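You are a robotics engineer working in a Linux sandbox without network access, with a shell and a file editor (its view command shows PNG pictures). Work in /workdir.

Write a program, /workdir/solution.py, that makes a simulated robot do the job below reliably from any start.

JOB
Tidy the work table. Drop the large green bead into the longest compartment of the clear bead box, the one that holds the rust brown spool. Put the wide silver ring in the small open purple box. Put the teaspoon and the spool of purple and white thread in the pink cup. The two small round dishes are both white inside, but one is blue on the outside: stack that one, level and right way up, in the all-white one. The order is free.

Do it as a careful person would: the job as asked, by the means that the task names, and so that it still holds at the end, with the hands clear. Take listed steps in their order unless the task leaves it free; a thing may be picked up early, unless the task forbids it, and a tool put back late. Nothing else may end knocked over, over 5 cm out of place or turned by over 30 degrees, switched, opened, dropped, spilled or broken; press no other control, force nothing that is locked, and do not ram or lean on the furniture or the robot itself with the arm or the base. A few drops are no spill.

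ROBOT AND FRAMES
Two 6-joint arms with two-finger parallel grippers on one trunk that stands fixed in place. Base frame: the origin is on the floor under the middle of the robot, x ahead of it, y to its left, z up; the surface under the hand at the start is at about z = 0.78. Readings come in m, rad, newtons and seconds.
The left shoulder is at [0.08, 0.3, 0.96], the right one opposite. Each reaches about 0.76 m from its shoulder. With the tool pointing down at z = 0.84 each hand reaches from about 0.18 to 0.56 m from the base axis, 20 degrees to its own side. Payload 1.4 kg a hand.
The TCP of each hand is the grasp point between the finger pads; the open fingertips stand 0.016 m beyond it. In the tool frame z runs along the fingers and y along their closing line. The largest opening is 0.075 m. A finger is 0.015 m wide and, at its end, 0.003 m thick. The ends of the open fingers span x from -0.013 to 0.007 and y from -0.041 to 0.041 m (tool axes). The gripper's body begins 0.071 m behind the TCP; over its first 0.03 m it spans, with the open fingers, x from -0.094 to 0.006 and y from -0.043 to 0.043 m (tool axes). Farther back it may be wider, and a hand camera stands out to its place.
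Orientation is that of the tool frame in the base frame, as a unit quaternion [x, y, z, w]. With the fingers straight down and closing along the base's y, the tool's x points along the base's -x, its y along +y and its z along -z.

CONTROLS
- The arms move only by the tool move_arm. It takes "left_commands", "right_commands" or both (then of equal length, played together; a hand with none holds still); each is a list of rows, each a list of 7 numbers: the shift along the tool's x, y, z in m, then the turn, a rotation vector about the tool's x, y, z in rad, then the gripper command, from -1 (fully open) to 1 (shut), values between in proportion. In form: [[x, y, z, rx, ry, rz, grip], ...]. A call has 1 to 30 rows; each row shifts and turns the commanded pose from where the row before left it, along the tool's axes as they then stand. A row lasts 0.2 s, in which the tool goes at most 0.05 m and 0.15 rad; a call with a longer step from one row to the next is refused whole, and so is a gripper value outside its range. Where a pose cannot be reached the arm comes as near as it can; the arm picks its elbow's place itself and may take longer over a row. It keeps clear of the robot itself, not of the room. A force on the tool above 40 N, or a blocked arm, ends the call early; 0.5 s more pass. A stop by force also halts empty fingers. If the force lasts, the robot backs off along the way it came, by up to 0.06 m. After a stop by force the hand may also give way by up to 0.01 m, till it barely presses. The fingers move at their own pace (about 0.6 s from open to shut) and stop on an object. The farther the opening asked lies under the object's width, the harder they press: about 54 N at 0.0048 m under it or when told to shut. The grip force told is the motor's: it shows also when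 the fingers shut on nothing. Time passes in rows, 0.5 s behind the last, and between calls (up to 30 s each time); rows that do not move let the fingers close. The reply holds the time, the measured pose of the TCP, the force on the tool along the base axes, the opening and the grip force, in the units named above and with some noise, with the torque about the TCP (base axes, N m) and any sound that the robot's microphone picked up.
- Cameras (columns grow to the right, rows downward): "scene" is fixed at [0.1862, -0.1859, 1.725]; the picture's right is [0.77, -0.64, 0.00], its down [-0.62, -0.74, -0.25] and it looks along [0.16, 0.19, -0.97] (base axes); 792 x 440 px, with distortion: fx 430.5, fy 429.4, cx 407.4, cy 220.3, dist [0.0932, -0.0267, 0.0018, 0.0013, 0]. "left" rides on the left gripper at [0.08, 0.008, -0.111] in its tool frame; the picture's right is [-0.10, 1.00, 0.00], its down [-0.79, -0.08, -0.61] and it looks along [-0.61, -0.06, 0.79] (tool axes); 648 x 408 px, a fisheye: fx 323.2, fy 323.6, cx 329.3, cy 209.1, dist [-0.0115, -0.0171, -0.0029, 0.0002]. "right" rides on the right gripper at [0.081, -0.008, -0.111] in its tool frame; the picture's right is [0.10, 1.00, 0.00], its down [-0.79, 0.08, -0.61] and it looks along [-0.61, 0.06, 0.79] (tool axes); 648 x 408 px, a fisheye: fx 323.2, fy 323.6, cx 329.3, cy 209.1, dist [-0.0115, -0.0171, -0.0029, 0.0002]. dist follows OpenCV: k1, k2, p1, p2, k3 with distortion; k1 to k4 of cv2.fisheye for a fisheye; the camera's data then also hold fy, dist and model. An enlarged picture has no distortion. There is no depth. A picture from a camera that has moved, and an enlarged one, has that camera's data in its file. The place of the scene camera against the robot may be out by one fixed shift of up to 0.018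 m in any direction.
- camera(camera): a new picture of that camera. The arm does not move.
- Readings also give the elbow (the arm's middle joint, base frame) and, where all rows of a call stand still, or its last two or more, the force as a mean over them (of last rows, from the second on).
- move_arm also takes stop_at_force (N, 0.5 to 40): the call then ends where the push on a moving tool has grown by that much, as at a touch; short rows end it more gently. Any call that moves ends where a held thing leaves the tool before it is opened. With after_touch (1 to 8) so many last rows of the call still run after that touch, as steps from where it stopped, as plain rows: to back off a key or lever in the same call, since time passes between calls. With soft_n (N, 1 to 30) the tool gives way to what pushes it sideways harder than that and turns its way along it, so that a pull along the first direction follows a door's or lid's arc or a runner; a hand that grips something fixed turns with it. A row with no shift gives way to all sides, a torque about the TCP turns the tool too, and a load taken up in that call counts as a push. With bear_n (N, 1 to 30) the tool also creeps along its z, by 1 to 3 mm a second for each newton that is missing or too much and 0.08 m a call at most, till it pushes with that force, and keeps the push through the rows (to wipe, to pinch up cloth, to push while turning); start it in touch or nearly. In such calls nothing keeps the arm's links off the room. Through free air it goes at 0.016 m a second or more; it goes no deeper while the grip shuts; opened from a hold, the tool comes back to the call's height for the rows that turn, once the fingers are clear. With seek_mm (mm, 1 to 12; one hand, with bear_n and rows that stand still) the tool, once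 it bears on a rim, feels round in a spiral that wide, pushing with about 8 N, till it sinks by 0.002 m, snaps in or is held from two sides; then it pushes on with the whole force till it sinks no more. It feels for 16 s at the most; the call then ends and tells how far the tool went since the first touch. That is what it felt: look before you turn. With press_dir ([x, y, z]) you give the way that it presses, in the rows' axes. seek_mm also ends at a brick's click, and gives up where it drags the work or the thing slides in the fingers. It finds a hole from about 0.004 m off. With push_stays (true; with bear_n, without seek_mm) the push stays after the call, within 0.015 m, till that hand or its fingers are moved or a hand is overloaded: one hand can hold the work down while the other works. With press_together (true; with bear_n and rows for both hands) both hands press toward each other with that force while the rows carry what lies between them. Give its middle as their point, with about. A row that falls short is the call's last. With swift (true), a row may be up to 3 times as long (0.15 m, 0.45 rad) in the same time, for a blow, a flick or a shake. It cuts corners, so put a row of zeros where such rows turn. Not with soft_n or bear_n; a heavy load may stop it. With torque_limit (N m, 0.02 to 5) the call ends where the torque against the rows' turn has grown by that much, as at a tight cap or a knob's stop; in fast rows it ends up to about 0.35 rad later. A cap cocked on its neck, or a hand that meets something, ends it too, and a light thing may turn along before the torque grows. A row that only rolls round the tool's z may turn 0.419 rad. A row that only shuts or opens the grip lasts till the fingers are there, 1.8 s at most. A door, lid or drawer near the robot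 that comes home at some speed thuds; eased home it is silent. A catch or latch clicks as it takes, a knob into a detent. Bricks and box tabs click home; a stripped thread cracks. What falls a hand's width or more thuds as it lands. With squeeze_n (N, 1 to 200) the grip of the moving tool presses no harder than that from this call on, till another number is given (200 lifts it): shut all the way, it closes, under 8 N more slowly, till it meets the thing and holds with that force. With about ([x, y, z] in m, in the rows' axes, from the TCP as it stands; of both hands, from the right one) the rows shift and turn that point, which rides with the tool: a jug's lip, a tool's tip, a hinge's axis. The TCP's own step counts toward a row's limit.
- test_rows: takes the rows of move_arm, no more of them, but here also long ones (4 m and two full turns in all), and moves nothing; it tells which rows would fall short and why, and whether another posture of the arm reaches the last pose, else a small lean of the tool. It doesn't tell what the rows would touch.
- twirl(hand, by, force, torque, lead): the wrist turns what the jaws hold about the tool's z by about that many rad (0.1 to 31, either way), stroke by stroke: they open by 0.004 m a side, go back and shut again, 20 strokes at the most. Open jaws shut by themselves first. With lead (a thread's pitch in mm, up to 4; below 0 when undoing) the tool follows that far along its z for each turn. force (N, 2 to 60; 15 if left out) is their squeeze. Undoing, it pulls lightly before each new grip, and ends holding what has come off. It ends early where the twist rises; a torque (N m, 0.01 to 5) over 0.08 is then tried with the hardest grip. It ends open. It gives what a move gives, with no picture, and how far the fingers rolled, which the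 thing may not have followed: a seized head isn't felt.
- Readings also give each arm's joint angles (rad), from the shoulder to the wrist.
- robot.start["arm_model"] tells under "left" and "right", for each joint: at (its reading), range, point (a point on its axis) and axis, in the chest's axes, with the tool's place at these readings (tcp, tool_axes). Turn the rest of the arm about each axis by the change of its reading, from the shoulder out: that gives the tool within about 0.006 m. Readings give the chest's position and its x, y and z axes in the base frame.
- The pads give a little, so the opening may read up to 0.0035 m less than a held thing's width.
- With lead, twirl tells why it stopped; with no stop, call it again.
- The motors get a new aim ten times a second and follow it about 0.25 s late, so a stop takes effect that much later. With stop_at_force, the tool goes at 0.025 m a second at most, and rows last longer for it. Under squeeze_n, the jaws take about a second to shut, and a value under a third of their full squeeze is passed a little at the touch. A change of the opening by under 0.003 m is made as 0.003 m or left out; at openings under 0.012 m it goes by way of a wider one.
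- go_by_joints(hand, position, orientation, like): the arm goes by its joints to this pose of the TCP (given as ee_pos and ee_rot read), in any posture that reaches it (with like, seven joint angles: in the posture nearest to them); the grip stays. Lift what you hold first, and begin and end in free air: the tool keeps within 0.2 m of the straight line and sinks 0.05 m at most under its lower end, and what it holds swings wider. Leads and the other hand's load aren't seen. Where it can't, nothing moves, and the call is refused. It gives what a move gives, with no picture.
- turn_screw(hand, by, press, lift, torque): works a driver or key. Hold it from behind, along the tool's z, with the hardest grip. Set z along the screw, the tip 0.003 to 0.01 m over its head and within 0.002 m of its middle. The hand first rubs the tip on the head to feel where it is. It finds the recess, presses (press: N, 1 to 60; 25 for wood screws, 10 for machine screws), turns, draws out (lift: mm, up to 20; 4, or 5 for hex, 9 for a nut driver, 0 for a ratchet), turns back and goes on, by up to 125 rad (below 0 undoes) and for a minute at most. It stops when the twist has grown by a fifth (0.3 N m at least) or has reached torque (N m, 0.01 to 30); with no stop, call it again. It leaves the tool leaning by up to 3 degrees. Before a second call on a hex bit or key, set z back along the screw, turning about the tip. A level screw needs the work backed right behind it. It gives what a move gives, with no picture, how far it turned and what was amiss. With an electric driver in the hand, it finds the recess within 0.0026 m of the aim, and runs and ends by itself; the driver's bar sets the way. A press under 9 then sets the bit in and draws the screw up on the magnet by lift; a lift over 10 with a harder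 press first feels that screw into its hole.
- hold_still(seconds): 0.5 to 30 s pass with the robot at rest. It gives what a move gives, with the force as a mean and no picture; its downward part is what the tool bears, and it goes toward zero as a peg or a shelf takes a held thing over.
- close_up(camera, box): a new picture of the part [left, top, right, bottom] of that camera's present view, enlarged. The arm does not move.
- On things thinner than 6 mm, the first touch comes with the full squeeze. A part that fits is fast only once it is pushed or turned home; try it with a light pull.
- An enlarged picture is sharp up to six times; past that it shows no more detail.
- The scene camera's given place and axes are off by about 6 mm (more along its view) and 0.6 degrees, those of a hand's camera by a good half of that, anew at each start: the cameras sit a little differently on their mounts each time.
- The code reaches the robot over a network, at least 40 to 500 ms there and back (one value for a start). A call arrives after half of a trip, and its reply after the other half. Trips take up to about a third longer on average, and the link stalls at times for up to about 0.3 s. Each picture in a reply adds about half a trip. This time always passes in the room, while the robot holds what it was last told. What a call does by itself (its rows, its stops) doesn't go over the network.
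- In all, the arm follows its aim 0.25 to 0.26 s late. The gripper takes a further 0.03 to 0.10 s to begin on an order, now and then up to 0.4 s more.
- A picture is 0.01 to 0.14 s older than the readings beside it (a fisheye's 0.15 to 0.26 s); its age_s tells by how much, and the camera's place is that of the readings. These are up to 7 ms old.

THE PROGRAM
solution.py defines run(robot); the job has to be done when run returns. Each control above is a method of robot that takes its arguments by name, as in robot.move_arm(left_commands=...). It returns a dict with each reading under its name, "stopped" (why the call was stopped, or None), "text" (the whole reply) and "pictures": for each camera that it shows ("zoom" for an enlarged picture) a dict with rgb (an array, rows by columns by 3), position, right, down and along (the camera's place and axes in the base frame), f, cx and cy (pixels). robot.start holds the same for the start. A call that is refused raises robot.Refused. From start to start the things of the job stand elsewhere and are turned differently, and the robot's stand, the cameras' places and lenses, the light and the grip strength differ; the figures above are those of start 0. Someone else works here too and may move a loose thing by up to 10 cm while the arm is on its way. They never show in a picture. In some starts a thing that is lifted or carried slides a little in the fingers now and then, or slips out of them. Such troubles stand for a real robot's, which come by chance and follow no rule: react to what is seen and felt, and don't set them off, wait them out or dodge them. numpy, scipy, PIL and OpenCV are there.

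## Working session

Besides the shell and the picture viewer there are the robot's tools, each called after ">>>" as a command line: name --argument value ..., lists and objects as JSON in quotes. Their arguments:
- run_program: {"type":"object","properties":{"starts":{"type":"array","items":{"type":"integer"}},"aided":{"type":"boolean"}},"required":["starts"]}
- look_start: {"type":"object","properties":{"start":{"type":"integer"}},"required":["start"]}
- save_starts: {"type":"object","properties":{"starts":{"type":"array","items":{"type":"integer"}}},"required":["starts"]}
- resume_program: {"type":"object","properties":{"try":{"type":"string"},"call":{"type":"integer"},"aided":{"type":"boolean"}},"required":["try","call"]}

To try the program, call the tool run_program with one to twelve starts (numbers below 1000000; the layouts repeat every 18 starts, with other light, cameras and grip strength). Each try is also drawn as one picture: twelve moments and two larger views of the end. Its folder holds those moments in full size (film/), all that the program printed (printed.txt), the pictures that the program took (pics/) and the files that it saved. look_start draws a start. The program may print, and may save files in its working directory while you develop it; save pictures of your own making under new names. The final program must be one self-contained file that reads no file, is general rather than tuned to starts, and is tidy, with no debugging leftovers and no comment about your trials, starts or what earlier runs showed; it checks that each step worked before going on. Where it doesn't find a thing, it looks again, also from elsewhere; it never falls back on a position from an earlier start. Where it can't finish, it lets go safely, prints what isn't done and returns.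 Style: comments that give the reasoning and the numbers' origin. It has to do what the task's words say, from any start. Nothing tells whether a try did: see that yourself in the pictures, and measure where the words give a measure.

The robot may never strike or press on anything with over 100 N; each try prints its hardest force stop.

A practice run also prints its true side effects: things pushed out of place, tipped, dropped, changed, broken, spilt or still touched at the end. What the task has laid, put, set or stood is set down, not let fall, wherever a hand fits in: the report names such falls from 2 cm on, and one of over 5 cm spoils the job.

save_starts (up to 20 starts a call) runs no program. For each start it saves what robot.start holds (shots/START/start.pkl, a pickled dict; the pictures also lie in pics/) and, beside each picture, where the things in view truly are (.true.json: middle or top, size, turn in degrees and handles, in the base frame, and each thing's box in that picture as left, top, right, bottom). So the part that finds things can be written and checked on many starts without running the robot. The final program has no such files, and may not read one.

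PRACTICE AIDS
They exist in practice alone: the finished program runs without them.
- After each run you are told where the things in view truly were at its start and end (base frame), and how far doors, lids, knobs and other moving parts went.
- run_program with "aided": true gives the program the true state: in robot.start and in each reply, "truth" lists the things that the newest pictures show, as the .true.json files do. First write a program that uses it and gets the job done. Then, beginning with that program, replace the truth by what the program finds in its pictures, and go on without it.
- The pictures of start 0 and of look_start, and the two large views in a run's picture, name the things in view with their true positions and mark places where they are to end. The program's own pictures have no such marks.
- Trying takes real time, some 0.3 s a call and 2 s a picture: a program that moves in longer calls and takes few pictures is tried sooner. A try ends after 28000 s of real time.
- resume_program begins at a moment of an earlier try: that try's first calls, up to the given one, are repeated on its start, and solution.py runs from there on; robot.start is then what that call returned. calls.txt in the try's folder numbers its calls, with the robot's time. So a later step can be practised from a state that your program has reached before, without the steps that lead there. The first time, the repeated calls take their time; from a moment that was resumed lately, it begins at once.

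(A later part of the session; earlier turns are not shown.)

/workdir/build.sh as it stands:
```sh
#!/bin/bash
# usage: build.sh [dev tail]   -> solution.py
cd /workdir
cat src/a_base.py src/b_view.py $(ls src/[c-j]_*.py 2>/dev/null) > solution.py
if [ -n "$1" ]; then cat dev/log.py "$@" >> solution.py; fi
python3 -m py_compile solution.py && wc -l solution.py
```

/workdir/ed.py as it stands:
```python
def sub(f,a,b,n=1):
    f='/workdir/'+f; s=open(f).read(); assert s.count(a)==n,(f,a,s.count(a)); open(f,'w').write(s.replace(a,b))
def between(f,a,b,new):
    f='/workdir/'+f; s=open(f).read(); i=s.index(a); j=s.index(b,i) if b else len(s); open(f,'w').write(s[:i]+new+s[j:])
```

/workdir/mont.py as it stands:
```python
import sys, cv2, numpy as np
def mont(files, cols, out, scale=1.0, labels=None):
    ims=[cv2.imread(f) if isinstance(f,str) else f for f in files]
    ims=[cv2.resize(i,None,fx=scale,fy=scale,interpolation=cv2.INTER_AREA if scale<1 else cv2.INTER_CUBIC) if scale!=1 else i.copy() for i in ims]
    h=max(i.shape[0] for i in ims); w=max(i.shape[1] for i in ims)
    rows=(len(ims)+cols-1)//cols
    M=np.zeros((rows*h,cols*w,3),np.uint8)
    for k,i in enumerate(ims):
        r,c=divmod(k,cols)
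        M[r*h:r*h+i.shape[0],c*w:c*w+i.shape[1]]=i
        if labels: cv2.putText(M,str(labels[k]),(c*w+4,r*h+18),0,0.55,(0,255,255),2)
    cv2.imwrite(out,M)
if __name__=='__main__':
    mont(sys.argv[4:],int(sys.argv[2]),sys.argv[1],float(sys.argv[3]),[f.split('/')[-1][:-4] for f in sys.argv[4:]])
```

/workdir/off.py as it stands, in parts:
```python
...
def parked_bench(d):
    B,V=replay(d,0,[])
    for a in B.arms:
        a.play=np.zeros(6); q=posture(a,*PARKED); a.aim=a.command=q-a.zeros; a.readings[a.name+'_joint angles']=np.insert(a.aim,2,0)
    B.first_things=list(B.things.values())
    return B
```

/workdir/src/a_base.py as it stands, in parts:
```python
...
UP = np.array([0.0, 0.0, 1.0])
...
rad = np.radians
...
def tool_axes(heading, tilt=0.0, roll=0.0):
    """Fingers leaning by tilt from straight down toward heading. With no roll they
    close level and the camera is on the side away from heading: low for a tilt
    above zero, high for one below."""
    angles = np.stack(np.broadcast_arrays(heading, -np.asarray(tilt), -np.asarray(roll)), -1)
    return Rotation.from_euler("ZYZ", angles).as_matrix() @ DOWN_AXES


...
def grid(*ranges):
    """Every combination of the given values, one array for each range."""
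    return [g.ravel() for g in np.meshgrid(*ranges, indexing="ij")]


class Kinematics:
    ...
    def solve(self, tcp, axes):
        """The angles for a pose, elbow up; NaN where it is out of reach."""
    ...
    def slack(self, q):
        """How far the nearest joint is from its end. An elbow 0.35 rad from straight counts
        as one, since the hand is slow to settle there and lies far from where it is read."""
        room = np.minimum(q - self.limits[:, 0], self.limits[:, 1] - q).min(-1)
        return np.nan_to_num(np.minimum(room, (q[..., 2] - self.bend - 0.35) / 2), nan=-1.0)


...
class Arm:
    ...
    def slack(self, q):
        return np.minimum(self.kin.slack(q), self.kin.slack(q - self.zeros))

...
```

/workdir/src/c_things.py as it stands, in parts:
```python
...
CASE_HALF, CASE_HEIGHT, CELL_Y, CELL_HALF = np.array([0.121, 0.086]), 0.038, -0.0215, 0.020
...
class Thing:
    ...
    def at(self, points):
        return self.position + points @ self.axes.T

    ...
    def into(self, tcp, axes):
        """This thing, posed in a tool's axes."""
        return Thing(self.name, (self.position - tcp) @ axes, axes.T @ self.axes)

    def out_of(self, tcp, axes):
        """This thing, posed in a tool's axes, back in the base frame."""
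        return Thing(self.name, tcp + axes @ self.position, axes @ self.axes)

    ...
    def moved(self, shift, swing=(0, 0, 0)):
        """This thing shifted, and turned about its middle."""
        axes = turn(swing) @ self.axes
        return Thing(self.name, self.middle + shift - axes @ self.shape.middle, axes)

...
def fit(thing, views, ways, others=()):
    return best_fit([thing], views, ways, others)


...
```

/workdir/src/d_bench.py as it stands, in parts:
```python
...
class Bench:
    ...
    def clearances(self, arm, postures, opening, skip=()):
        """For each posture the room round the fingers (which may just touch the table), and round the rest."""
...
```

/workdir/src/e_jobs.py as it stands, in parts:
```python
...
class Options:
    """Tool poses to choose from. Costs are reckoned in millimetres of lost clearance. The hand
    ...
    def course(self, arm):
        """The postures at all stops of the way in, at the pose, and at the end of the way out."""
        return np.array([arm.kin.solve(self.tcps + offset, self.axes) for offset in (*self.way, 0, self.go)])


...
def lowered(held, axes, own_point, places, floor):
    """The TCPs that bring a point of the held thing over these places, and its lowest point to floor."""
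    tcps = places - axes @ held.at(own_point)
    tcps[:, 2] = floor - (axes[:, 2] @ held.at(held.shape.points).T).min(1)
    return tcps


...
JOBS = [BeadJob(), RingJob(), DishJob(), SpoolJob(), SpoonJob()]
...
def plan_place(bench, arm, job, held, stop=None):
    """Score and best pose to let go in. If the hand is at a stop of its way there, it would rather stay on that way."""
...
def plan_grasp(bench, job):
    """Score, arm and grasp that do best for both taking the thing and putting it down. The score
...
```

>>> run_program --starts '[67,70,65,69,79]' --aided true

```text
start 67: the program ran to its end; ended at 845 s after 573 calls; force stops 0; side effects: none; picture: runs/029_start67/film.png
truly, at the start (base frame, m): large green ceramic bead middle [0.592, 0.038, 0.787], turned 128.0 degrees; long cell of the bead box top [0.76, 0.1, 0.786], turned -90.0 degrees; wide silver ring middle [0.583, 0.325, 0.783], turned 5.0 degrees; flat bracelet box middle [0.433, 0.162, 0.793], turned 172.0 degrees; bead spoon middle [0.436, 0.055, 0.787], turned -20.0 degrees; weighing cup middle [0.494, -0.125, 0.818], turned -9.0 degrees; spool of purple and white waxed thread middle [0.399, -0.017, 0.799], turned -176.0 degrees; dish for finished pieces middle [0.758, -0.185, 0.814], turned -90.0 degrees; trinket dish middle [0.463, -0.292, 0.792], turned -112.0 degrees; bead scale tare button middle [0.654, -0.24, 0.803], slid to -0.0 (shut 0.0, open 0.002); start key of the ultrasonic cleaner middle [0.683, -0.39, 0.831], slid to -0.0 (shut 0.0, open 0.002); silver flower link middle [0.709, 0.199, 0.789], turned -114.0 degrees; silver flower link middle [0.708, 0.185, 0.787], turned -48.0 degrees; silver flower link middle [0.722, 0.206, 0.788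], turned -42.0 degrees; silver flower link middle [0.719, 0.195, 0.788], turned -70.0 degrees; lid middle [0.665, -0.54, 0.874], turned -90.0 degrees
truly, at the end (base frame, m): large green ceramic bead middle [0.586, 0.038, 0.787], turned 129.0 degrees; long cell of the bead box top [0.76, 0.1, 0.786], turned -90.0 degrees; wide silver ring middle [0.431, 0.163, 0.786], turned -75.0 degrees; flat bracelet box middle [0.433, 0.162, 0.793], turned 171.0 degrees; bead spoon middle [0.493, -0.094, 0.853], turned -91.0 degrees; weighing cup middle [0.494, -0.125, 0.818], turned -9.0 degrees; spool of purple and white waxed thread middle [0.495, -0.126, 0.829], turned -53.0 degrees; dish for finished pieces middle [0.462, -0.293, 0.803], turned -148.0 degrees; trinket dish middle [0.459, -0.289, 0.792], turned -110.0 degrees; brass bangle middle [0.48, 0.7, 0.784], turned -90.0 degrees; lid middle [0.665, -0.54, 0.874], turned -90.0 degrees; lid middle [0.665, -0.635, 0.874], turned -90.0 degrees; jar of wooden beads middle [0.665, -0.54, 0.829], turned -90.0 degrees
truly, parts that move: bead scale tare button slides from 0 (shut) to 2 (open) mm: -0 at the start, -0 to -0 on the way, -0 at the end; start key of the ultrasonic cleaner slides from 0 (shut) to 2 (open) mm: -0 at the start, -0 to -0 on the way, -0 at the end; lid of the ultrasonic cleaner turns from 0 (shut) to 102 (open) degrees: -0 at the start, -0 to -0 on the way, -0 at the end; start key of the UV lamp slides from 0 (shut) to 2 (open) mm: -0 at the start, -0 to -0 on the way, -0 at the end
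Setback with the bead: the bead cannot be put down as it is held.
Setback with the bead: the bead cannot be put down as it is held.
Setback with the bead: the bead cannot be put down as it is held.
Setback with the bead: the bead cannot be put down as it is held.
Setback with the bead: the bead cannot be put down as it is held.
Setback with the bead: the bead cannot be put down as it is held.
Setback with the bead: the bead cannot be put down as it is held.
Setback with the bead: the bead cannot be put down as it is held.
Setback with the bead: the bead cannot be put down as it is held.
Setback with the bead: the bead cannot be put down as it is held.
Not done: the bead in the bead box; the bead cannot be put down as it is held.
The ring is in the purple box.
The blue dish is in the white dish.
The spool is in the cup.
The spoon is in the cup.
calls 573 cpu 100

start 70: the program ran to its end; ended at 436 s after 288 calls; force stops 0; side effects: none; picture: runs/029_start70/film.png
truly, at the start (base frame, m): large green ceramic bead middle [0.383, -0.016, 0.787], turned -50.0 degrees; long cell of the bead box top [0.61, 0.05, 0.786], turned -90.0 degrees; wide silver ring middle [0.324, 0.167, 0.783], turned -6.0 degrees; flat bracelet box middle [0.244, 0.176, 0.793], turned -98.0 degrees; bead spoon middle [0.228, 0.013, 0.787], turned 84.0 degrees; weighing cup middle [0.371, -0.103, 0.818], turned 13.0 degrees; spool of purple and white waxed thread middle [0.259, -0.117, 0.799], turned 135.0 degrees; dish for finished pieces middle [0.608, -0.235, 0.814], turned -90.0 degrees; trinket dish middle [0.26, -0.262, 0.792], turned 37.0 degrees; bead scale tare button middle [0.504, -0.29, 0.803], slid to -0.0 (shut 0.0, open 0.002); bead scale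 middle [0.59, -0.235, 0.793], turned -90.0 degrees; silver flower link middle [0.561, 0.157, 0.787], turned -10.0 degrees; silver flower link middle [0.559, 0.149, 0.789], turned -114.0 degrees; start key of the UV lamp middle [0.565, 0.475, 0.869], slid to -0.0 (shut 0.0, open 0.002); silver flower link middle [0.572, 0.156, 0.788], turned -42.0 degrees; silver flower link middle [0.558, 0.135, 0.787], turned -48.0 degrees
truly, at the end (base frame, m): large green ceramic bead middle [0.617, -0.015, 0.793], turned -134.0 degrees; long cell of the bead box top [0.61, 0.05, 0.786], turned -90.0 degrees; wide silver ring middle [0.244, 0.176, 0.786], turned -6.0 degrees; flat bracelet box middle [0.244, 0.176, 0.793], turned -98.0 degrees; bead spoon middle [0.402, -0.122, 0.85], turned 144.0 degrees; weighing cup middle [0.371, -0.103, 0.818], turned 13.0 degrees; spool of purple and white waxed thread middle [0.363, -0.102, 0.829], turned 128.0 degrees; dish for finished pieces middle [0.259, -0.263, 0.803], turned 0.0 degrees; trinket dish middle [0.261, -0.259, 0.792], turned 31.0 degrees; lid middle [0.515, -0.59, 0.874], turned -90.0 degrees; jar of wooden beads middle [0.515, -0.59, 0.829], turned -90.0 degrees; start key of the ultrasonic cleaner middle [0.533, -0.44, 0.831], slid to -0.0 (shut 0.0, open 0.002); lid middle [0.515, -0.685, 0.874], turned -90.0 degrees; jar of turquoise glass beads middle [0.515, -0.685, 0.829], turned -90.0 degrees; bead scale tare button middle [0.504, -0.29, 0.803], slid to -0.0 (shut 0.0, open 0.002); lid of the ultrasonic cleaner middle [0.629, -0.44, 0.89], turned to -0.0 degrees (shut 0.0, open 102.0)
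truly, parts that move: bead scale tare button slides from 0 (shut) to 2 (open) mm: -0 at the start, -0 to -0 on the way, -0 at the end; start key of the UV lamp slides from 0 (shut) to 2 (open) mm: -0 at the start, -0 to -0 on the way, -0 at the end; lid of the ultrasonic cleaner turns from 0 (shut) to 102 (open) degrees: -0 at the start, -0 to -0 on the way, -0 at the end; start key of the ultrasonic cleaner slides from 0 (shut) to 2 (open) mm: -0 at the start, -0 to -0 on the way, -0 at the end; tray of the UV lamp slides from 0 (shut) to 92 (open) mm: 0 at the start, 0 to 0 on the way, 0 at the end
Setback with the blue dish: the right arm was stopped: stopped in row 8 (right hand): the held thing left the tool; the commanded pose is now the measured one.
The bead is in the bead box.
The ring is in the purple box.
The blue dish is in the white dish.
The spool is in the cup.
The spoon is in the cup.
calls 288 cpu 72

start 65: the program ran to its end; ended at 464 s after 263 calls; force stops 0; side effects: none; picture: runs/029_start65/film.png
truly, at the start (base frame, m): large green ceramic bead middle [0.435, 0.18, 0.787], turned 103.0 degrees; long cell of the bead box top [0.66, 0.15, 0.786], turned -90.0 degrees; wide silver ring middle [0.332, 0.35, 0.783], turned -69.0 degrees; flat bracelet box middle [0.282, 0.105, 0.793], turned -178.0 degrees; bead spoon middle [0.442, 0.049, 0.787], turned 130.0 degrees; weighing cup middle [0.412, -0.141, 0.818], turned 150.0 degrees; spool of purple and white waxed thread middle [0.296, -0.067, 0.799], turned 179.0 degrees; dish for finished pieces middle [0.658, -0.135, 0.814], turned -90.0 degrees; trinket dish middle [0.413, -0.305, 0.792], turned -87.0 degrees; start key of the ultrasonic cleaner middle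 [0.583, -0.34, 0.831], slid to -0.0 (shut 0.0, open 0.002); bead scale tare button middle [0.554, -0.19, 0.803], slid to -0.0 (shut 0.0, open 0.002); silver flower link middle [0.609, 0.249, 0.789], turned -114.0 degrees; silver flower link middle [0.608, 0.235, 0.787], turned -48.0 degrees; silver flower link middle [0.619, 0.245, 0.788], turned -70.0 degrees; silver flower link middle [0.622, 0.256, 0.788], turned -42.0 degrees; lid middle [0.565, -0.49, 0.874], turned -90.0 degrees
truly, at the end (base frame, m): large green ceramic bead middle [0.667, 0.087, 0.793], turned -167.0 degrees; long cell of the bead box top [0.66, 0.15, 0.786], turned -90.0 degrees; wide silver ring middle [0.282, 0.106, 0.786], turned -69.0 degrees; flat bracelet box middle [0.282, 0.105, 0.793], turned -178.0 degrees; bead spoon middle [0.441, -0.145, 0.853], turned -160.0 degrees; weighing cup middle [0.413, -0.141, 0.818], turned 150.0 degrees; spool of purple and white waxed thread middle [0.41, -0.139, 0.829], turned -170.0 degrees; dish for finished pieces middle [0.418, -0.307, 0.803], turned -115.0 degrees; trinket dish middle [0.413, -0.305, 0.792], turned -86.0 degrees; lid middle [0.565, -0.49, 0.874], turned -90.0 degrees; lid middle [0.565, -0.585, 0.874], turned -90.0 degrees; jar of wooden beads middle [0.565, -0.49, 0.829], turned -90.0 degrees; jar of turquoise glass beads middle [0.565, -0.585, 0.829], turned -90.0 degrees; start key of the ultrasonic cleaner middle [0.583, -0.34, 0.831], slid to -0.0 (shut 0.0, open 0.002)
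truly, parts that move: start key of the ultrasonic cleaner slides from 0 (shut) to 2 (open) mm: -0 at the start, -0 to -0 on the way, -0 at the end; bead scale tare button slides from 0 (shut) to 2 (open) mm: -0 at the start, -0 to -0 on the way, -0 at the end; lid of the ultrasonic cleaner turns from 0 (shut) to 102 (open) degrees: -0 at the start, -0 to -0 on the way, -0 at the end; start key of the UV lamp slides from 0 (shut) to 2 (open) mm: -0 at the start, -0 to -0 on the way, -0 at the end; tray of the UV lamp slides from 0 (shut) to 92 (open) mm: 0 at the start, 0 to 0 on the way, 0 at the end
The bead is in the bead box.
The ring is in the purple box.
The blue dish is in the white dish.
The spool is in the cup.
The spoon is in the cup.
calls 263 cpu 66

start 69: the program ran to its end; ended at 428 s after 279 calls; force stops 0; side effects: none; picture: runs/029_start69/film.png
truly, at the start (base frame, m): large green ceramic bead middle [0.514, 0.074, 0.787], turned -24.0 degrees; long cell of the bead box top [0.71, 0.1, 0.786], turned -90.0 degrees; wide silver ring middle [0.378, 0.309, 0.783], turned 52.0 degrees; flat bracelet box middle [0.395, 0.224, 0.793], turned 94.0 degrees; bead spoon middle [0.47, 0.104, 0.787], turned -90.0 degrees; weighing cup middle [0.386, 0.006, 0.818], turned 154.0 degrees; spool of purple and white waxed thread middle [0.423, -0.129, 0.799], turned 178.0 degrees; dish for finished pieces middle [0.708, -0.185, 0.814], turned -90.0 degrees; trinket dish middle [0.374, -0.335, 0.792], turned 14.0 degrees; bead scale tare button middle [0.604, -0.24, 0.803], slid to -0.0 (shut 0.0, open 0.002); start key of the ultrasonic cleaner middle [0.633, -0.39, 0.831], slid to -0.0 (shut 0.0, open 0.002); silver flower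 link middle [0.661, 0.207, 0.787], turned -10.0 degrees; silver flower link middle [0.659, 0.199, 0.789], turned -114.0 degrees; silver flower link middle [0.658, 0.185, 0.787], turned -48.0 degrees; silver flower link middle [0.672, 0.206, 0.788], turned -42.0 degrees; silver flower link middle [0.669, 0.195, 0.788], turned -70.0 degrees
truly, at the end (base frame, m): large green ceramic bead middle [0.72, 0.028, 0.795], turned 111.0 degrees; long cell of the bead box top [0.71, 0.1, 0.786], turned -90.0 degrees; wide silver ring middle [0.395, 0.226, 0.786], turned 53.0 degrees; flat bracelet box middle [0.395, 0.224, 0.793], turned 94.0 degrees; bead spoon middle [0.416, 0.005, 0.853], turned 177.0 degrees; weighing cup middle [0.386, 0.006, 0.818], turned 154.0 degrees; spool of purple and white waxed thread middle [0.385, 0.003, 0.829], turned 141.0 degrees; dish for finished pieces middle [0.374, -0.339, 0.803], turned -167.0 degrees; trinket dish middle [0.374, -0.335, 0.792], turned 14.0 degrees; lid middle [0.615, -0.54, 0.874], turned -90.0 degrees; lid middle [0.615, -0.635, 0.874], turned -90.0 degrees; jar of wooden beads middle [0.615, -0.54, 0.829], turned -90.0 degrees; jar of turquoise glass beads middle [0.615, -0.635, 0.829], turned -90.0 degrees; start key of the UV lamp middle [0.665, 0.525, 0.869], slid to -0.0 (shut 0.0, open 0.002); start key of the ultrasonic cleaner middle [0.633, -0.39, 0.831], slid to -0.0 (shut 0.0, open 0.002)
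truly, parts that move: bead scale tare button slides from 0 (shut) to 2 (open) mm: -0 at the start, -0 to -0 on the way, -0 at the end; start key of the ultrasonic cleaner slides from 0 (shut) to 2 (open) mm: -0 at the start, -0 to -0 on the way, -0 at the end; lid of the ultrasonic cleaner turns from 0 (shut) to 102 (open) degrees: -0 at the start, -0 to -0 on the way, -0 at the end; start key of the UV lamp slides from 0 (shut) to 2 (open) mm: -0 at the start, -0 to -0 on the way, -0 at the end
Setback with the bead: the bead is not where it was.
The bead is in the bead box.
The ring is in the purple box.
The blue dish is in the white dish.
The spool is in the cup.
The spoon is in the cup.
calls 279 cpu 67

start 79: the program ran to its end; ended at 519 s after 324 calls; force stops 0; side effects: none; picture: runs/029_start79/film.png
truly, at the start (base frame, m): large green ceramic bead middle [0.592, 0.144, 0.787], turned 160.0 degrees; long cell of the bead box top [0.76, 0.2, 0.786], turned -90.0 degrees; wide silver ring middle [0.515, 0.29, 0.783], turned 28.0 degrees; flat bracelet box middle [0.5, 0.206, 0.793], turned 108.0 degrees; bead spoon middle [0.364, 0.226, 0.787], turned 94.0 degrees; weighing cup middle [0.423, 0.039, 0.818], turned 104.0 degrees; spool of purple and white waxed thread middle [0.537, -0.048, 0.799], turned -37.0 degrees; dish for finished pieces middle [0.758, -0.085, 0.814], turned -90.0 degrees; trinket dish middle [0.497, -0.232, 0.792], turned 66.0 degrees; start key of the ultrasonic cleaner middle [0.683, -0.29, 0.831], slid to -0.0 (shut 0.0, open 0.002); lid middle [0.665, -0.44, 0.874], turned -90.0 degrees; jar of wooden beads middle [0.665, -0.44, 0.829], turned -90.0 degrees; bead scale tare button middle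 [0.654, -0.14, 0.803], slid to -0.0 (shut 0.0, open 0.002); silver flower link middle [0.708, 0.285, 0.787], turned -48.0 degrees; silver flower link middle [0.709, 0.299, 0.789], turned -114.0 degrees; silver flower link middle [0.719, 0.295, 0.788], turned -70.0 degrees
truly, at the end (base frame, m): large green ceramic bead middle [0.751, 0.137, 0.793], turned 139.0 degrees; long cell of the bead box top [0.76, 0.2, 0.786], turned -90.0 degrees; wide silver ring middle [0.5, 0.208, 0.786], turned 18.0 degrees; flat bracelet box middle [0.5, 0.206, 0.793], turned 108.0 degrees; bead spoon middle [0.419, 0.003, 0.851], turned 94.0 degrees; weighing cup middle [0.423, 0.039, 0.818], turned 104.0 degrees; spool of purple and white waxed thread middle [0.425, 0.044, 0.829], turned -121.0 degrees; dish for finished pieces middle [0.497, -0.235, 0.803], turned -107.0 degrees; trinket dish middle [0.497, -0.23, 0.792], turned 70.0 degrees; brass bangle middle [0.48, 0.8, 0.784], turned -90.0 degrees; lid middle [0.665, -0.535, 0.874], turned -90.0 degrees; lid middle [0.665, -0.44, 0.874], turned -90.0 degrees; jar of turquoise glass beads middle [0.665, -0.535, 0.829], turned -90.0 degrees
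truly, parts that move: start key of the ultrasonic cleaner slides from 0 (shut) to 2 (open) mm: -0 at the start, -0 to -0 on the way, -0 at the end; bead scale tare button slides from 0 (shut) to 2 (open) mm: -0 at the start, -0 to -0 on the way, -0 at the end; lid of the ultrasonic cleaner turns from 0 (shut) to 102 (open) degrees: -0 at the start, -0 to -0 on the way, -0 at the end
Setback with the blue dish: the blue dish is not where it was.
Setback with the blue dish: the right arm was stopped: stopped in row 6 (right hand): the held thing left the tool; the commanded pose is now the measured one.
The bead is in the bead box.
The ring is in the purple box.
The blue dish is in the white dish.
The spool is in the cup.
The spoon is in the cup.
calls 324 cpu 70
```

```bash
cd /workdir && cat > t40.py <<'E'
exec(open('off.py').read())
for d in sys.argv[1:]:
    B=parked_bench('runs/'+d); job=JOBS[0]; case=B.things['bead box']; arm=B.arms[0]
    print(d,'case',case.position.round(3),'zeros',arm.offsets.round(3),'shift',arm.kin.shift.round(3),'bend',arm.kin.bend,arm.kin.upper,arm.kin.fore,arm.kin.link,arm.kin.hub_to_tcp)
    tot,arm,g=plan_grasp(B,job); held=B.things['bead'].into(g.tcps,g.axes); print(tot,held.middle)
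    heading,tilt,roll,along,fall=grid(rad(np.arange(-60,61,7.5)),rad(np.arange(50,96,5)),rad(np.arange(-120,121,10)),[0.04,0.065],np.arange(0.02,0.08,0.004))
    axes=tool_axes(heading,tilt,roll); places=case.at(np.stack([along,np.full_like(along,CELL_Y),0*along],-1))
    tcps=lowered(held,axes,held.shape.middle,places,case.position[2]+0.002+fall); over=0.045*UP-0.02*axes[:,:,2]
    o=Options(tcps,axes,300*fall,[over,.35*over],over); c=o.course(arm); sl=arm.slack(c).min(0); cy=np.abs(axes[:,2,1])
    ok=(sl>-0.05); idx=np.flatnonzero(ok); f,r=B.clearances(arm,c[2][idx],0.027,('bead',))
    F=np.full(len(sl),-1.);R=F.copy();F[idx]=f;R[idx]=r
    for lim in (0.35,0.55,0.7,0.85,1.0):
        for smin in (0.0,0.04,0.08):
            m=(cy<=lim)&(sl>smin)&(F>0.005)&(R>0.008)
            if m.any():
                k=np.flatnonzero(m)[np.argmin(fall[m]-R[m]*.1)]; print(' cy<',lim,'slack>',smin,'fall %.3f h%d t%d r%d sl%.2f f%.0f r%.0f'%(fall[k],*np.degrees([heading[k],tilt[k],roll[k]]).round(),sl[k],F[k]*1e3,R[k]*1e3),c[2][k].round(2))
            else: print(' cy<',lim,'slack>',smin,'none')
E
python3 t40.py 029_start67 028_start71
```

```text
029_start67 case [0.785 0.1   0.784] zeros [-0.005  0.007 -0.025 -0.036 -0.012 -0.038] shift [-0.012 -0.001 -0.001] bend 0.23998432305428663 0.2639930491509198 0.2522998612762203 0.07392294092715247 [ 4.40031508e-02 -3.09722064e-05  1.66330750e-01]
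-inf [ 3.89740264e-04 -8.94523781e-18  1.24627327e-02]
 cy< 0.35 slack> 0.0 fall 0.064 h-7 t75 r-20 sl0.07 f30 r9 [ 0.35  1.32  0.74 -0.21  1.78  0.41]
 cy< 0.35 slack> 0.04 fall 0.064 h-7 t75 r-20 sl0.07 f30 r9 [ 0.35  1.32  0.74 -0.21  1.78  0.41]
 cy< 0.35 slack> 0.08 fall 0.064 h-22 t75 r20 sl0.08 f28 r9 [ 0.33  1.31  0.75 -0.23  1.51 -0.37]
 cy< 0.55 slack> 0.0 fall 0.048 h-7 t70 r-30 sl0.01 f13 r12 [ 0.34  1.38  0.6  -0.06  1.76  0.59]
 cy< 0.55 slack> 0.04 fall 0.060 h-22 t75 r-30 sl0.06 f24 r11 [ 0.27  1.35  0.71 -0.22  1.45  0.49]
 cy< 0.55 slack> 0.08 fall 0.060 h-15 t75 r-30 sl0.09 f24 r11 [ 0.3   1.32  0.77 -0.25  1.61  0.53]
 cy< 0.7 slack> 0.0 fall 0.044 h-7 t70 r-40 sl0.03 f7 r16 [ 0.33  1.37  0.66 -0.1   1.75  0.77]
 cy< 0.7 slack> 0.04 fall 0.052 h-15 t75 r-40 sl0.10 f13 r11 [ 0.29  1.33  0.79 -0.29  1.6   0.71]
 cy< 0.7 slack> 0.08 fall 0.052 h-15 t75 r-40 sl0.10 f13 r11 [ 0.29  1.33  0.79 -0.29  1.6   0.71]
 cy< 0.85 slack> 0.0 fall 0.044 h0 t70 r-50 sl0.04 f5 r23 [ 0.35  1.37  0.68 -0.11  1.9   1.  ]
 cy< 0.85 slack> 0.04 fall 0.044 h0 t70 r-50 sl0.04 f5 r23 [ 0.35  1.37  0.68 -0.11  1.9   1.  ]
 cy< 0.85 slack> 0.08 fall 0.048 h-7 t70 r-60 sl0.08 f8 r22 [ 0.31  1.34  0.75 -0.17  1.74  1.11]
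 cy< 1.0 slack> 0.0 fall 0.044 h7 t65 r-80 sl0.01 f5 r25 [0.37 1.39 0.62 0.05 2.02 1.63]
 cy< 1.0 slack> 0.04 fall 0.044 h0 t65 r-80 sl0.05 f5 r24 [ 0.34  1.36  0.7  -0.03  1.88  1.54]
 cy< 1.0 slack> 0.08 fall 0.044 h0 t65 r-90 sl0.08 f6 r23 [ 0.34  1.35  0.75 -0.07  1.88  1.72]
028_start71 case [0.781 0.1   0.784] zeros [-0.002  0.008 -0.012  0.015 -0.     0.029] shift [0.    0.001 0.001] bend 0.24026857512947308 0.2639913256150664 0.2522528295183228 0.07398522732469494 [ 4.39881421e-02 -3.37044615e-05  1.66330300e-01]
-16.044037159418956 [-2.08971268e-04 -7.03460119e-18  1.21852039e-02]
 cy< 0.35 slack> 0.0 fall 0.052 h-22 t70 r20 sl0.03 f17 r9 [ 0.38  1.35  0.65 -0.08  1.56 -0.35]
 cy< 0.35 slack> 0.04 fall 0.052 h-22 t70 r-20 sl0.08 f20 r9 [ 0.29  1.3   0.76 -0.13  1.48  0.31]
 cy< 0.35 slack> 0.08 fall 0.052 h-22 t70 r-20 sl0.08 f20 r9 [ 0.29  1.3   0.76 -0.13  1.48  0.31]
 cy< 0.55 slack> 0.0 fall 0.040 h-7 t65 r-30 sl0.02 f6 r16 [0.35 1.35 0.62 0.04 1.77 0.62]
 cy< 0.55 slack> 0.04 fall 0.048 h-15 t70 r-30 sl0.11 f13 r11 [ 0.31  1.28  0.82 -0.18  1.62  0.54]
 cy< 0.55 slack> 0.08 fall 0.048 h-15 t70 r-30 sl0.11 f13 r11 [ 0.31  1.28  0.82 -0.18  1.62  0.54]
 cy< 0.7 slack> 0.0 fall 0.040 h-7 t65 r-30 sl0.02 f6 r16 [0.35 1.35 0.62 0.04 1.77 0.62]
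 cy< 0.7 slack> 0.04 fall 0.044 h0 t65 r-50 sl0.06 f6 r28 [0.36 1.32 0.71 0.   1.9  1.03]
 cy< 0.7 slack> 0.08 fall 0.044 h-7 t70 r-40 sl0.13 f6 r15 [ 0.34  1.28  0.85 -0.2   1.77  0.77]
 cy< 0.85 slack> 0.0 fall 0.040 h-7 t65 r-30 sl0.02 f6 r16 [0.35 1.35 0.62 0.04 1.77 0.62]
 cy< 0.85 slack> 0.04 fall 0.044 h0 t65 r-50 sl0.06 f6 r28 [0.36 1.32 0.71 0.   1.9  1.03]
 cy< 0.85 slack> 0.08 fall 0.044 h0 t65 r-60 sl0.09 f5 r26 [ 0.36  1.3   0.78 -0.04  1.89  1.2 ]
 cy< 1.0 slack> 0.0 fall 0.040 h-7 t65 r-30 sl0.02 f6 r16 [0.35 1.35 0.62 0.04 1.77 0.62]
 cy< 1.0 slack> 0.04 fall 0.044 h0 t60 r-80 sl0.07 f5 r29 [0.35 1.31 0.73 0.09 1.87 1.58]
 cy< 1.0 slack> 0.08 fall 0.044 h0 t60 r-90 sl0.10 f6 r28 [0.35 1.29 0.79 0.04 1.87 1.75]
```

```bash
cd /workdir && python3 - <<'E'
from ed import *
between('src/e_jobs.py','''        """As deep in the free half''','''        axes = tool_axes(heading, tilt, roll)
        places = case.at''','''        """As deep in the free half of the compartment as the fingers fit. The box is far off, so the hand leans over
        its front rows, at worst nearly level and high up; but with one finger under the bead, that would stay on it."""
        case = bench.things[self.goal]
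        heading, tilt, roll, along, fall = grid(rad(np.arange(-60, 61, 15)), rad(np.arange(25, 91, 5)), rad(np.arange(-60, 61, 15)),
                                                [0.035, 0.06], np.geomspace(0.02, 0.11, 15))
''')
E
cat > t41.py <<'E'
exec(open('off.py').read())
for d in sys.argv[1:]:
    B=parked_bench('runs/'+d); job=JOBS[0]; case=B.things['bead box']
    for dx,dy in ((0,0),(0.01,0),(0.02,0),(0,-0.05),(0.01,-.05),(0.02,-.05)):
        B.things['bead box']=case.moved(np.array([dx,dy,0])); t=time.time()
        tot,arm,g=plan_grasp(B,job); held=B.things['bead'].into(g.tcps,g.axes); sc,p=plan_place(B,arm,job,held)
        if p is None: print(d,dx,dy,'none'); continue
        th=held.out_of(p.tcps,p.axes); q=arm.kin.solve(p.tcps,p.axes); f,r=B.clearances(arm,q[None],0.027,('bead',))
        print(d,dx,dy,arm.name,'fall %.3f tilt %.0f cy %.2f sl%.2f f%.0f r%.0f %.1fs'%(th.at(th.shape.points)[:,2].min()-.786,np.degrees(np.arccos(-p.axes[2,2])),p.axes[2,1],arm.slack(q),f[0]*1e3,r[0]*1e3,time.time()-t))
E
python3 t41.py 029_start67 028_start71 029_start70
```

```text
029_start67 0 0 left fall 0.076 tilt 75 cy -0.48 sl0.10 f39 r27 0.7s
029_start67 0.01 0 left fall 0.086 tilt 80 cy -0.49 sl0.09 f48 r24 0.4s
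029_start67 0.02 0 left fall 0.097 tilt 85 cy -0.50 sl0.06 f52 r23 0.2s
029_start67 0 -0.05 left fall 0.097 tilt 85 cy -0.50 sl0.08 f52 r23 0.3s
029_start67 0.01 -0.05 left fall 0.110 tilt 90 cy -0.50 sl0.04 f59 r24 0.2s
029_start67 0.02 -0.05 none
028_start71 0 0 left fall 0.060 tilt 70 cy -0.47 sl0.06 f24 r23 2.1s
028_start71 0.01 0 left fall 0.060 tilt 70 cy -0.47 sl0.05 f24 r23 1.6s
028_start71 0.02 0 left fall 0.076 tilt 75 cy -0.48 sl0.05 f39 r26 1.0s
028_start71 0 -0.05 left fall 0.076 tilt 75 cy -0.48 sl0.07 f39 r26 1.1s
028_start71 0.01 -0.05 left fall 0.086 tilt 80 cy -0.49 sl0.06 f47 r24 0.6s
028_start71 0.02 -0.05 left fall 0.110 tilt 90 cy -0.50 sl0.07 f58 r23 0.4s
029_start70 0 0 right fall 0.029 tilt 40 cy 0.45 sl0.22 f8 r41 9.6s
029_start70 0.01 0 right fall 0.029 tilt 40 cy 0.32 sl0.23 f7 r45 8.8s
029_start70 0.02 0 right fall 0.033 tilt 50 cy 0.00 sl0.27 f9 r37 8.5s
029_start70 0 -0.05 right fall 0.029 tilt 40 cy 0.00 sl0.30 f9 r31 9.8s
029_start70 0.01 -0.05 right fall 0.029 tilt 40 cy 0.00 sl0.26 f9 r55 9.9s
029_start70 0.02 -0.05 right fall 0.029 tilt 40 cy 0.00 sl0.22 f9 r55 9.0s
```

```bash
cd /workdir && ./build.sh dev/full.py
```

```text
2240 solution.py
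```

>>> run_program --starts '[67,74,85,89,92,103]' --aided true

```text
start 67: the program ran to its end; ended at 413 s after 268 calls; force stops 0; side effects: none; picture: runs/030_start67/film.png
truly, at the start (base frame, m): large green ceramic bead middle [0.592, 0.038, 0.787], turned 128.0 degrees; long cell of the bead box top [0.76, 0.1, 0.786], turned -90.0 degrees; wide silver ring middle [0.583, 0.325, 0.783], turned 5.0 degrees; flat bracelet box middle [0.433, 0.162, 0.793], turned 172.0 degrees; bead spoon middle [0.436, 0.055, 0.787], turned -20.0 degrees; weighing cup middle [0.494, -0.125, 0.818], turned -9.0 degrees; spool of purple and white waxed thread middle [0.399, -0.017, 0.799], turned -176.0 degrees; dish for finished pieces middle [0.758, -0.185, 0.814], turned -90.0 degrees; trinket dish middle [0.463, -0.292, 0.792], turned -112.0 degrees; bead scale tare button middle [0.654, -0.24, 0.803], slid to -0.0 (shut 0.0, open 0.002); start key of the ultrasonic cleaner middle [0.683, -0.39, 0.831], slid to -0.0 (shut 0.0, open 0.002); silver flower link middle [0.709, 0.199, 0.789], turned -114.0 degrees; silver flower link middle [0.708, 0.185, 0.787], turned -48.0 degrees; silver flower link middle [0.722, 0.206, 0.788], turned -42.0 degrees; silver flower link middle [0.719, 0.195, 0.788], turned -70.0 degrees; lid middle [0.665, -0.54, 0.874], turned -90.0 degrees
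truly, at the end (base frame, m): large green ceramic bead middle [0.768, 0.077, 0.793], turned 25.0 degrees; long cell of the bead box top [0.76, 0.1, 0.786], turned -90.0 degrees; wide silver ring middle [0.432, 0.162, 0.786], turned -120.0 degrees; flat bracelet box middle [0.433, 0.162, 0.793], turned 171.0 degrees; bead spoon middle [0.531, -0.126, 0.85], turned 179.0 degrees; weighing cup middle [0.494, -0.125, 0.818], turned -9.0 degrees; spool of purple and white waxed thread middle [0.488, -0.125, 0.829], turned -123.0 degrees; dish for finished pieces middle [0.467, -0.293, 0.803], turned -84.0 degrees; trinket dish middle [0.463, -0.292, 0.792], turned -112.0 degrees; brass bangle middle [0.48, 0.7, 0.784], turned -90.0 degrees; lid middle [0.665, -0.54, 0.874], turned -90.0 degrees; lid middle [0.665, -0.635, 0.874], turned -90.0 degrees; jar of wooden beads middle [0.665, -0.54, 0.829], turned -90.0 degrees
truly, parts that move: bead scale tare button slides from 0 (shut) to 2 (open) mm: -0 at the start, -0 to -0 on the way, -0 at the end; start key of the ultrasonic cleaner slides from 0 (shut) to 2 (open) mm: -0 at the start, -0 to -0 on the way, -0 at the end; lid of the ultrasonic cleaner turns from 0 (shut) to 102 (open) degrees: -0 at the start, -0 to -0 on the way, -0 at the end; start key of the UV lamp slides from 0 (shut) to 2 (open) mm: -0 at the start, -0 to -0 on the way, -0 at the end; tray of the UV lamp slides from 0 (shut) to 92 (open) mm: 0 at the start, 0 to 0 on the way, 0 at the end
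The bead is in the bead box.
The ring is in the purple box.
The blue dish is in the white dish.
The spool is in the cup.
The spoon is in the cup.
calls 268 cpu 60

start 74: the program ran to its end; ended at 585 s after 324 calls; force stops 0; side effects: none; picture: runs/030_start74/film.png
truly, at the start (base frame, m): large green ceramic bead middle [0.487, 0.198, 0.787], turned 96.0 degrees; long cell of the bead box top [0.76, 0.1, 0.786], turned -90.0 degrees; wide silver ring middle [0.432, 0.172, 0.783], turned 0.0 degrees; flat bracelet box middle [0.435, 0.266, 0.793], turned 1.0 degrees; bead spoon middle [0.403, -0.077, 0.787], turned -110.0 degrees; weighing cup middle [0.569, 0.025, 0.818], turned 58.0 degrees; spool of purple and white waxed thread middle [0.521, -0.122, 0.799], turned 48.0 degrees; dish for finished pieces middle [0.758, -0.185, 0.814], turned -90.0 degrees; trinket dish middle [0.47, -0.299, 0.792], turned -92.0 degrees; bead scale tare button middle [0.654, -0.24, 0.803], slid to -0.0 (shut 0.0, open 0.002); start key of the ultrasonic cleaner middle [0.683, -0.39, 0.831], slid to -0.0 (shut 0.0, open 0.002); silver flower link middle [0.709, 0.199, 0.789], turned -114.0 degrees; silver flower link middle [0.708, 0.185, 0.787], turned -48.0 degrees; silver flower link middle [0.722, 0.206, 0.788], turned -42.0 degrees; silver flower link middle [0.719, 0.195, 0.788], turned -70.0 degrees; lid middle [0.665, -0.54, 0.874], turned -90.0 degrees
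truly, at the end (base frame, m): large green ceramic bead middle [0.754, 0.09, 0.793], turned -120.0 degrees; long cell of the bead box top [0.76, 0.1, 0.786], turned -90.0 degrees; wide silver ring middle [0.435, 0.266, 0.786], turned 169.0 degrees; flat bracelet box middle [0.435, 0.266, 0.793], turned 1.0 degrees; bead spoon middle [0.572, -0.004, 0.853], turned 84.0 degrees; weighing cup middle [0.569, 0.025, 0.818], turned 58.0 degrees; spool of purple and white waxed thread middle [0.573, 0.028, 0.829], turned 132.0 degrees; dish for finished pieces middle [0.468, -0.299, 0.803], turned -99.0 degrees; trinket dish middle [0.47, -0.299, 0.792], turned -92.0 degrees; brass bangle middle [0.48, 0.7, 0.784], turned -90.0 degrees; lid middle [0.665, -0.54, 0.874], turned -90.0 degrees; lid middle [0.665, -0.635, 0.874], turned -90.0 degrees; jar of wooden beads middle [0.665, -0.54, 0.829], turned -90.0 degrees
truly, parts that move: bead scale tare button slides from 0 (shut) to 2 (open) mm: -0 at the start, -0 to -0 on the way, -0 at the end; start key of the ultrasonic cleaner slides from 0 (shut) to 2 (open) mm: -0 at the start, -0 to -0 on the way, -0 at the end; lid of the ultrasonic cleaner turns from 0 (shut) to 102 (open) degrees: -0 at the start, -0 to -0 on the way, -0 at the end; start key of the UV lamp slides from 0 (shut) to 2 (open) mm: -0 at the start, -0 to -0 on the way, -0 at the end
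Setback with the spool: the spool cannot be put down as it is held.
The bead is in the bead box.
The ring is in the purple box.
The blue dish is in the white dish.
The spool is in the cup.
The spoon is in the cup.
calls 324 cpu 78

start 85: the program ran to its end; ended at 449 s after 277 calls; force stops 0; side effects: none; picture: runs/030_start85/film.png
truly, at the start (base frame, m): large green ceramic bead middle [0.592, 0.038, 0.787], turned 128.0 degrees; long cell of the bead box top [0.76, 0.1, 0.786], turned -90.0 degrees; wide silver ring middle [0.583, 0.325, 0.783], turned 5.0 degrees; flat bracelet box middle [0.433, 0.162, 0.793], turned 172.0 degrees; bead spoon middle [0.436, 0.055, 0.787], turned -20.0 degrees; weighing cup middle [0.494, -0.125, 0.818], turned -9.0 degrees; spool of purple and white waxed thread middle [0.399, -0.017, 0.799], turned -176.0 degrees; dish for finished pieces middle [0.758, -0.185, 0.814], turned -90.0 degrees; trinket dish middle [0.463, -0.292, 0.792], turned -112.0 degrees; bead scale tare button middle [0.654, -0.24, 0.803], slid to -0.0 (shut 0.0, open 0.002); start key of the ultrasonic cleaner middle [0.683, -0.39, 0.831], slid to -0.0 (shut 0.0, open 0.002); silver flower link middle [0.709, 0.199, 0.789], turned -114.0 degrees; silver flower link middle [0.708, 0.185, 0.787], turned -48.0 degrees; silver flower link middle [0.722, 0.206, 0.788], turned -42.0 degrees; lid middle [0.665, -0.54, 0.874], turned -90.0 degrees; jar of wooden beads middle [0.665, -0.54, 0.829], turned -90.0 degrees
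truly, at the end (base frame, m): large green ceramic bead middle [0.769, 0.065, 0.793], turned 59.0 degrees; long cell of the bead box top [0.76, 0.1, 0.786], turned -90.0 degrees; wide silver ring middle [0.429, 0.164, 0.786], turned -12.0 degrees; flat bracelet box middle [0.433, 0.162, 0.793], turned 171.0 degrees; bead spoon middle [0.531, -0.127, 0.85], turned -177.0 degrees; weighing cup middle [0.494, -0.125, 0.818], turned -9.0 degrees; spool of purple and white waxed thread middle [0.488, -0.125, 0.829], turned 176.0 degrees; dish for finished pieces middle [0.467, -0.29, 0.803], turned -124.0 degrees; trinket dish middle [0.463, -0.292, 0.792], turned -112.0 degrees; brass bangle middle [0.48, 0.7, 0.784], turned -90.0 degrees; lid middle [0.665, -0.54, 0.874], turned -90.0 degrees; lid middle [0.665, -0.635, 0.874], turned -90.0 degrees; jar of wooden beads middle [0.665, -0.54, 0.829], turned -90.0 degrees
truly, parts that move: bead scale tare button slides from 0 (shut) to 2 (open) mm: -0 at the start, -0 to -0 on the way, -0 at the end; start key of the ultrasonic cleaner slides from 0 (shut) to 2 (open) mm: -0 at the start, -0 to -0 on the way, -0 at the end; start key of the UV lamp slides from 0 (shut) to 2 (open) mm: -0 at the start, -0 to -0 on the way, -0 at the end; lid of the ultrasonic cleaner turns from 0 (shut) to 102 (open) degrees: -0 at the start, -0 to -0 on the way, -0 at the end; tray of the UV lamp slides from 0 (shut) to 92 (open) mm: 0 at the start, 0 to 0 on the way, 0 at the end
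Setback with the blue dish: the blue dish is not where it was.
The bead is in the bead box.
The ring is in the purple box.
The blue dish is in the white dish.
The spool is in the cup.
The spoon is in the cup.
calls 277 cpu 64

start 89: the program ran to its end; ended at 485 s after 284 calls; force stops 0; side effects: none; picture: runs/030_start89/film.png
truly, at the start (base frame, m): large green ceramic bead middle [0.557, 0.214, 0.787], turned 175.0 degrees; long cell of the bead box top [0.76, 0.1, 0.786], turned -90.0 degrees; wide silver ring middle [0.508, 0.235, 0.783], turned 111.0 degrees; flat bracelet box middle [0.405, 0.16, 0.793], turned 103.0 degrees; bead spoon middle [0.419, 0.067, 0.787], turned 180.0 degrees; weighing cup middle [0.461, -0.023, 0.818], turned -165.0 degrees; spool of purple and white waxed thread middle [0.459, -0.134, 0.799], turned 87.0 degrees; dish for finished pieces middle [0.758, -0.185, 0.814], turned -90.0 degrees; trinket dish middle [0.474, -0.33, 0.792], turned 62.0 degrees; bead scale tare button middle [0.654, -0.24, 0.803], slid to -0.0 (shut 0.0, open 0.002); start key of the ultrasonic cleaner middle [0.683, -0.39, 0.831], slid to -0.0 (shut 0.0, open 0.002); silver flower link middle [0.709, 0.199, 0.789], turned -114.0 degrees; silver flower link middle [0.711, 0.207, 0.787], turned -10.0 degrees; silver flower link middle [0.708, 0.185, 0.787], turned -48.0 degrees; silver flower link middle [0.722, 0.206, 0.788], turned -42.0 degrees; silver flower link middle [0.719, 0.195, 0.788], turned -70.0 degrees
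truly, at the end (base frame, m): large green ceramic bead middle [0.765, 0.056, 0.793], turned 160.0 degrees; long cell of the bead box top [0.76, 0.1, 0.786], turned -90.0 degrees; wide silver ring middle [0.404, 0.162, 0.786], turned 141.0 degrees; flat bracelet box middle [0.405, 0.16, 0.793], turned 103.0 degrees; bead spoon middle [0.443, -0.015, 0.853], turned 129.0 degrees; weighing cup middle [0.458, -0.019, 0.818], turned -167.0 degrees; spool of purple and white waxed thread middle [0.463, -0.024, 0.829], turned 135.0 degrees; dish for finished pieces middle [0.479, -0.33, 0.803], turned -118.0 degrees; trinket dish middle [0.474, -0.33, 0.792], turned 62.0 degrees; brass bangle middle [0.48, 0.7, 0.784], turned -90.0 degrees; lid middle [0.665, -0.54, 0.874], turned -90.0 degrees; lid middle [0.665, -0.635, 0.874], turned -90.0 degrees; jar of wooden beads middle [0.665, -0.54, 0.829], turned -90.0 degrees
truly, parts that move: bead scale tare button slides from 0 (shut) to 2 (open) mm: -0 at the start, -0 to -0 on the way, -0 at the end; start key of the ultrasonic cleaner slides from 0 (shut) to 2 (open) mm: -0 at the start, -0 to -0 on the way, -0 at the end; lid of the ultrasonic cleaner turns from 0 (shut) to 102 (open) degrees: -0 at the start, -0 to -0 on the way, -0 at the end; start key of the UV lamp slides from 0 (shut) to 2 (open) mm: -0 at the start, -0 to -0 on the way, -0 at the end
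Setback with the blue dish: the blue dish is not where it was.
The bead is in the bead box.
The ring is in the purple box.
The blue dish is in the white dish.
The spool is in the cup.
The spoon is in the cup.
calls 284 cpu 68

start 92: the program ran to its end; ended at 588 s after 368 calls; force stops 0; side effects: none; picture: runs/030_start92/film.png
truly, at the start (base frame, m): large green ceramic bead middle [0.487, 0.198, 0.787], turned 96.0 degrees; long cell of the bead box top [0.76, 0.1, 0.786], turned -90.0 degrees; wide silver ring middle [0.432, 0.172, 0.783], turned 0.0 degrees; flat bracelet box middle [0.435, 0.266, 0.793], turned 1.0 degrees; bead spoon middle [0.403, -0.077, 0.787], turned -110.0 degrees; weighing cup middle [0.569, 0.025, 0.818], turned 58.0 degrees; spool of purple and white waxed thread middle [0.521, -0.122, 0.799], turned 48.0 degrees; dish for finished pieces middle [0.758, -0.185, 0.814], turned -90.0 degrees; trinket dish middle [0.47, -0.299, 0.792], turned -92.0 degrees; bead scale tare button middle [0.654, -0.24, 0.803], slid to -0.0 (shut 0.0, open 0.002); start key of the ultrasonic cleaner middle [0.683, -0.39, 0.831], slid to -0.0 (shut 0.0, open 0.002); silver flower link middle [0.709, 0.199, 0.789], turned -114.0 degrees; silver flower link middle [0.708, 0.185, 0.787], turned -48.0 degrees; silver flower link middle [0.722, 0.206, 0.788], turned -42.0 degrees; silver flower link middle [0.719, 0.195, 0.788], turned -70.0 degrees; lid middle [0.665, -0.54, 0.874], turned -90.0 degrees
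truly, at the end (base frame, m): large green ceramic bead middle [0.757, 0.058, 0.795], turned 165.0 degrees; long cell of the bead box top [0.76, 0.1, 0.786], turned -90.0 degrees; wide silver ring middle [0.436, 0.265, 0.786], turned 180.0 degrees; flat bracelet box middle [0.435, 0.266, 0.793], turned 1.0 degrees; bead spoon middle [0.597, 0.017, 0.853], turned 163.0 degrees; weighing cup middle [0.569, 0.025, 0.818], turned 58.0 degrees; spool of purple and white waxed thread middle [0.566, 0.024, 0.829], turned 153.0 degrees; dish for finished pieces middle [0.471, -0.298, 0.803], turned -136.0 degrees; trinket dish middle [0.47, -0.299, 0.792], turned -92.0 degrees; brass bangle middle [0.48, 0.7, 0.784], turned -90.0 degrees; lid middle [0.665, -0.54, 0.874], turned -90.0 degrees; lid middle [0.665, -0.635, 0.874], turned -90.0 degrees
truly, parts that move: bead scale tare button slides from 0 (shut) to 2 (open) mm: -0 at the start, -0 to -0 on the way, -0 at the end; start key of the ultrasonic cleaner slides from 0 (shut) to 2 (open) mm: -0 at the start, -0 to -0 on the way, -0 at the end; lid of the ultrasonic cleaner turns from 0 (shut) to 102 (open) degrees: -0 at the start, -0 to -0 on the way, -0 at the end; start key of the UV lamp slides from 0 (shut) to 2 (open) mm: -0 at the start, -0 to -0 on the way, -0 at the end
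Setback with the blue dish: the blue dish is not where it was.
Setback with the spool: the spool cannot be put down as it is held.
The bead is in the bead box.
The ring is in the purple box.
The blue dish is in the white dish.
The spool is in the cup.
The spoon is in the cup.
calls 368 cpu 80

start 103: the program ran to its end; ended at 491 s after 293 calls; force stops 0; side effects: none; picture: runs/030_start103/film.png
truly, at the start (base frame, m): large green ceramic bead middle [0.592, 0.038, 0.787], turned 128.0 degrees; long cell of the bead box top [0.76, 0.1, 0.786], turned -90.0 degrees; wide silver ring middle [0.583, 0.325, 0.783], turned 5.0 degrees; flat bracelet box middle [0.433, 0.162, 0.793], turned 172.0 degrees; bead spoon middle [0.436, 0.055, 0.787], turned -20.0 degrees; weighing cup middle [0.494, -0.125, 0.818], turned -9.0 degrees; spool of purple and white waxed thread middle [0.399, -0.017, 0.799], turned -176.0 degrees; dish for finished pieces middle [0.758, -0.185, 0.814], turned -90.0 degrees; trinket dish middle [0.463, -0.292, 0.792], turned -112.0 degrees; bead scale tare button middle [0.654, -0.24, 0.803], slid to -0.0 (shut 0.0, open 0.002); start key of the ultrasonic cleaner middle [0.683, -0.39, 0.831], slid to -0.0 (shut 0.0, open 0.002); silver flower link middle [0.709, 0.199, 0.789], turned -114.0 degrees; silver flower link middle [0.708, 0.185, 0.787], turned -48.0 degrees; silver flower link middle [0.722, 0.206, 0.788], turned -42.0 degrees; lid middle [0.665, -0.54, 0.874], turned -90.0 degrees; jar of wooden beads middle [0.665, -0.54, 0.829], turned -90.0 degrees
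truly, at the end (base frame, m): large green ceramic bead middle [0.757, 0.07, 0.795], turned 115.0 degrees; long cell of the bead box top [0.76, 0.1, 0.786], turned -90.0 degrees; wide silver ring middle [0.432, 0.163, 0.786], turned -122.0 degrees; flat bracelet box middle [0.433, 0.162, 0.793], turned 171.0 degrees; bead spoon middle [0.484, -0.09, 0.85], turned -48.0 degrees; weighing cup middle [0.494, -0.124, 0.818], turned -9.0 degrees; spool of purple and white waxed thread middle [0.495, -0.127, 0.829], turned -176.0 degrees; dish for finished pieces middle [0.467, -0.293, 0.803], turned -81.0 degrees; trinket dish middle [0.463, -0.292, 0.792], turned -112.0 degrees; brass bangle middle [0.48, 0.7, 0.784], turned -90.0 degrees; lid middle [0.665, -0.54, 0.874], turned -90.0 degrees; lid middle [0.665, -0.635, 0.874], turned -90.0 degrees; jar of wooden beads middle [0.665, -0.54, 0.829], turned -90.0 degrees
truly, parts that move: bead scale tare button slides from 0 (shut) to 2 (open) mm: -0 at the start, -0 to -0 on the way, -0 at the end; start key of the ultrasonic cleaner slides from 0 (shut) to 2 (open) mm: -0 at the start, -0 to -0 on the way, -0 at the end; start key of the UV lamp slides from 0 (shut) to 2 (open) mm: -0 at the start, -0 to -0 on the way, -0 at the end; lid of the ultrasonic cleaner turns from 0 (shut) to 102 (open) degrees: -0 at the start, -0 to -0 on the way, -0 at the end; tray of the UV lamp slides from 0 (shut) to 92 (open) mm: 0 at the start, 0 to 0 on the way, 0 at the end
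Setback with the spoon: the right arm was stopped: stopped in row 7 (right hand): the held thing left the tool; the commanded pose is now the measured one.
The bead is in the bead box.
The ring is in the purple box.
The blue dish is in the white dish.
The spool is in the cup.
The spoon is in the cup.
calls 293 cpu 71
```

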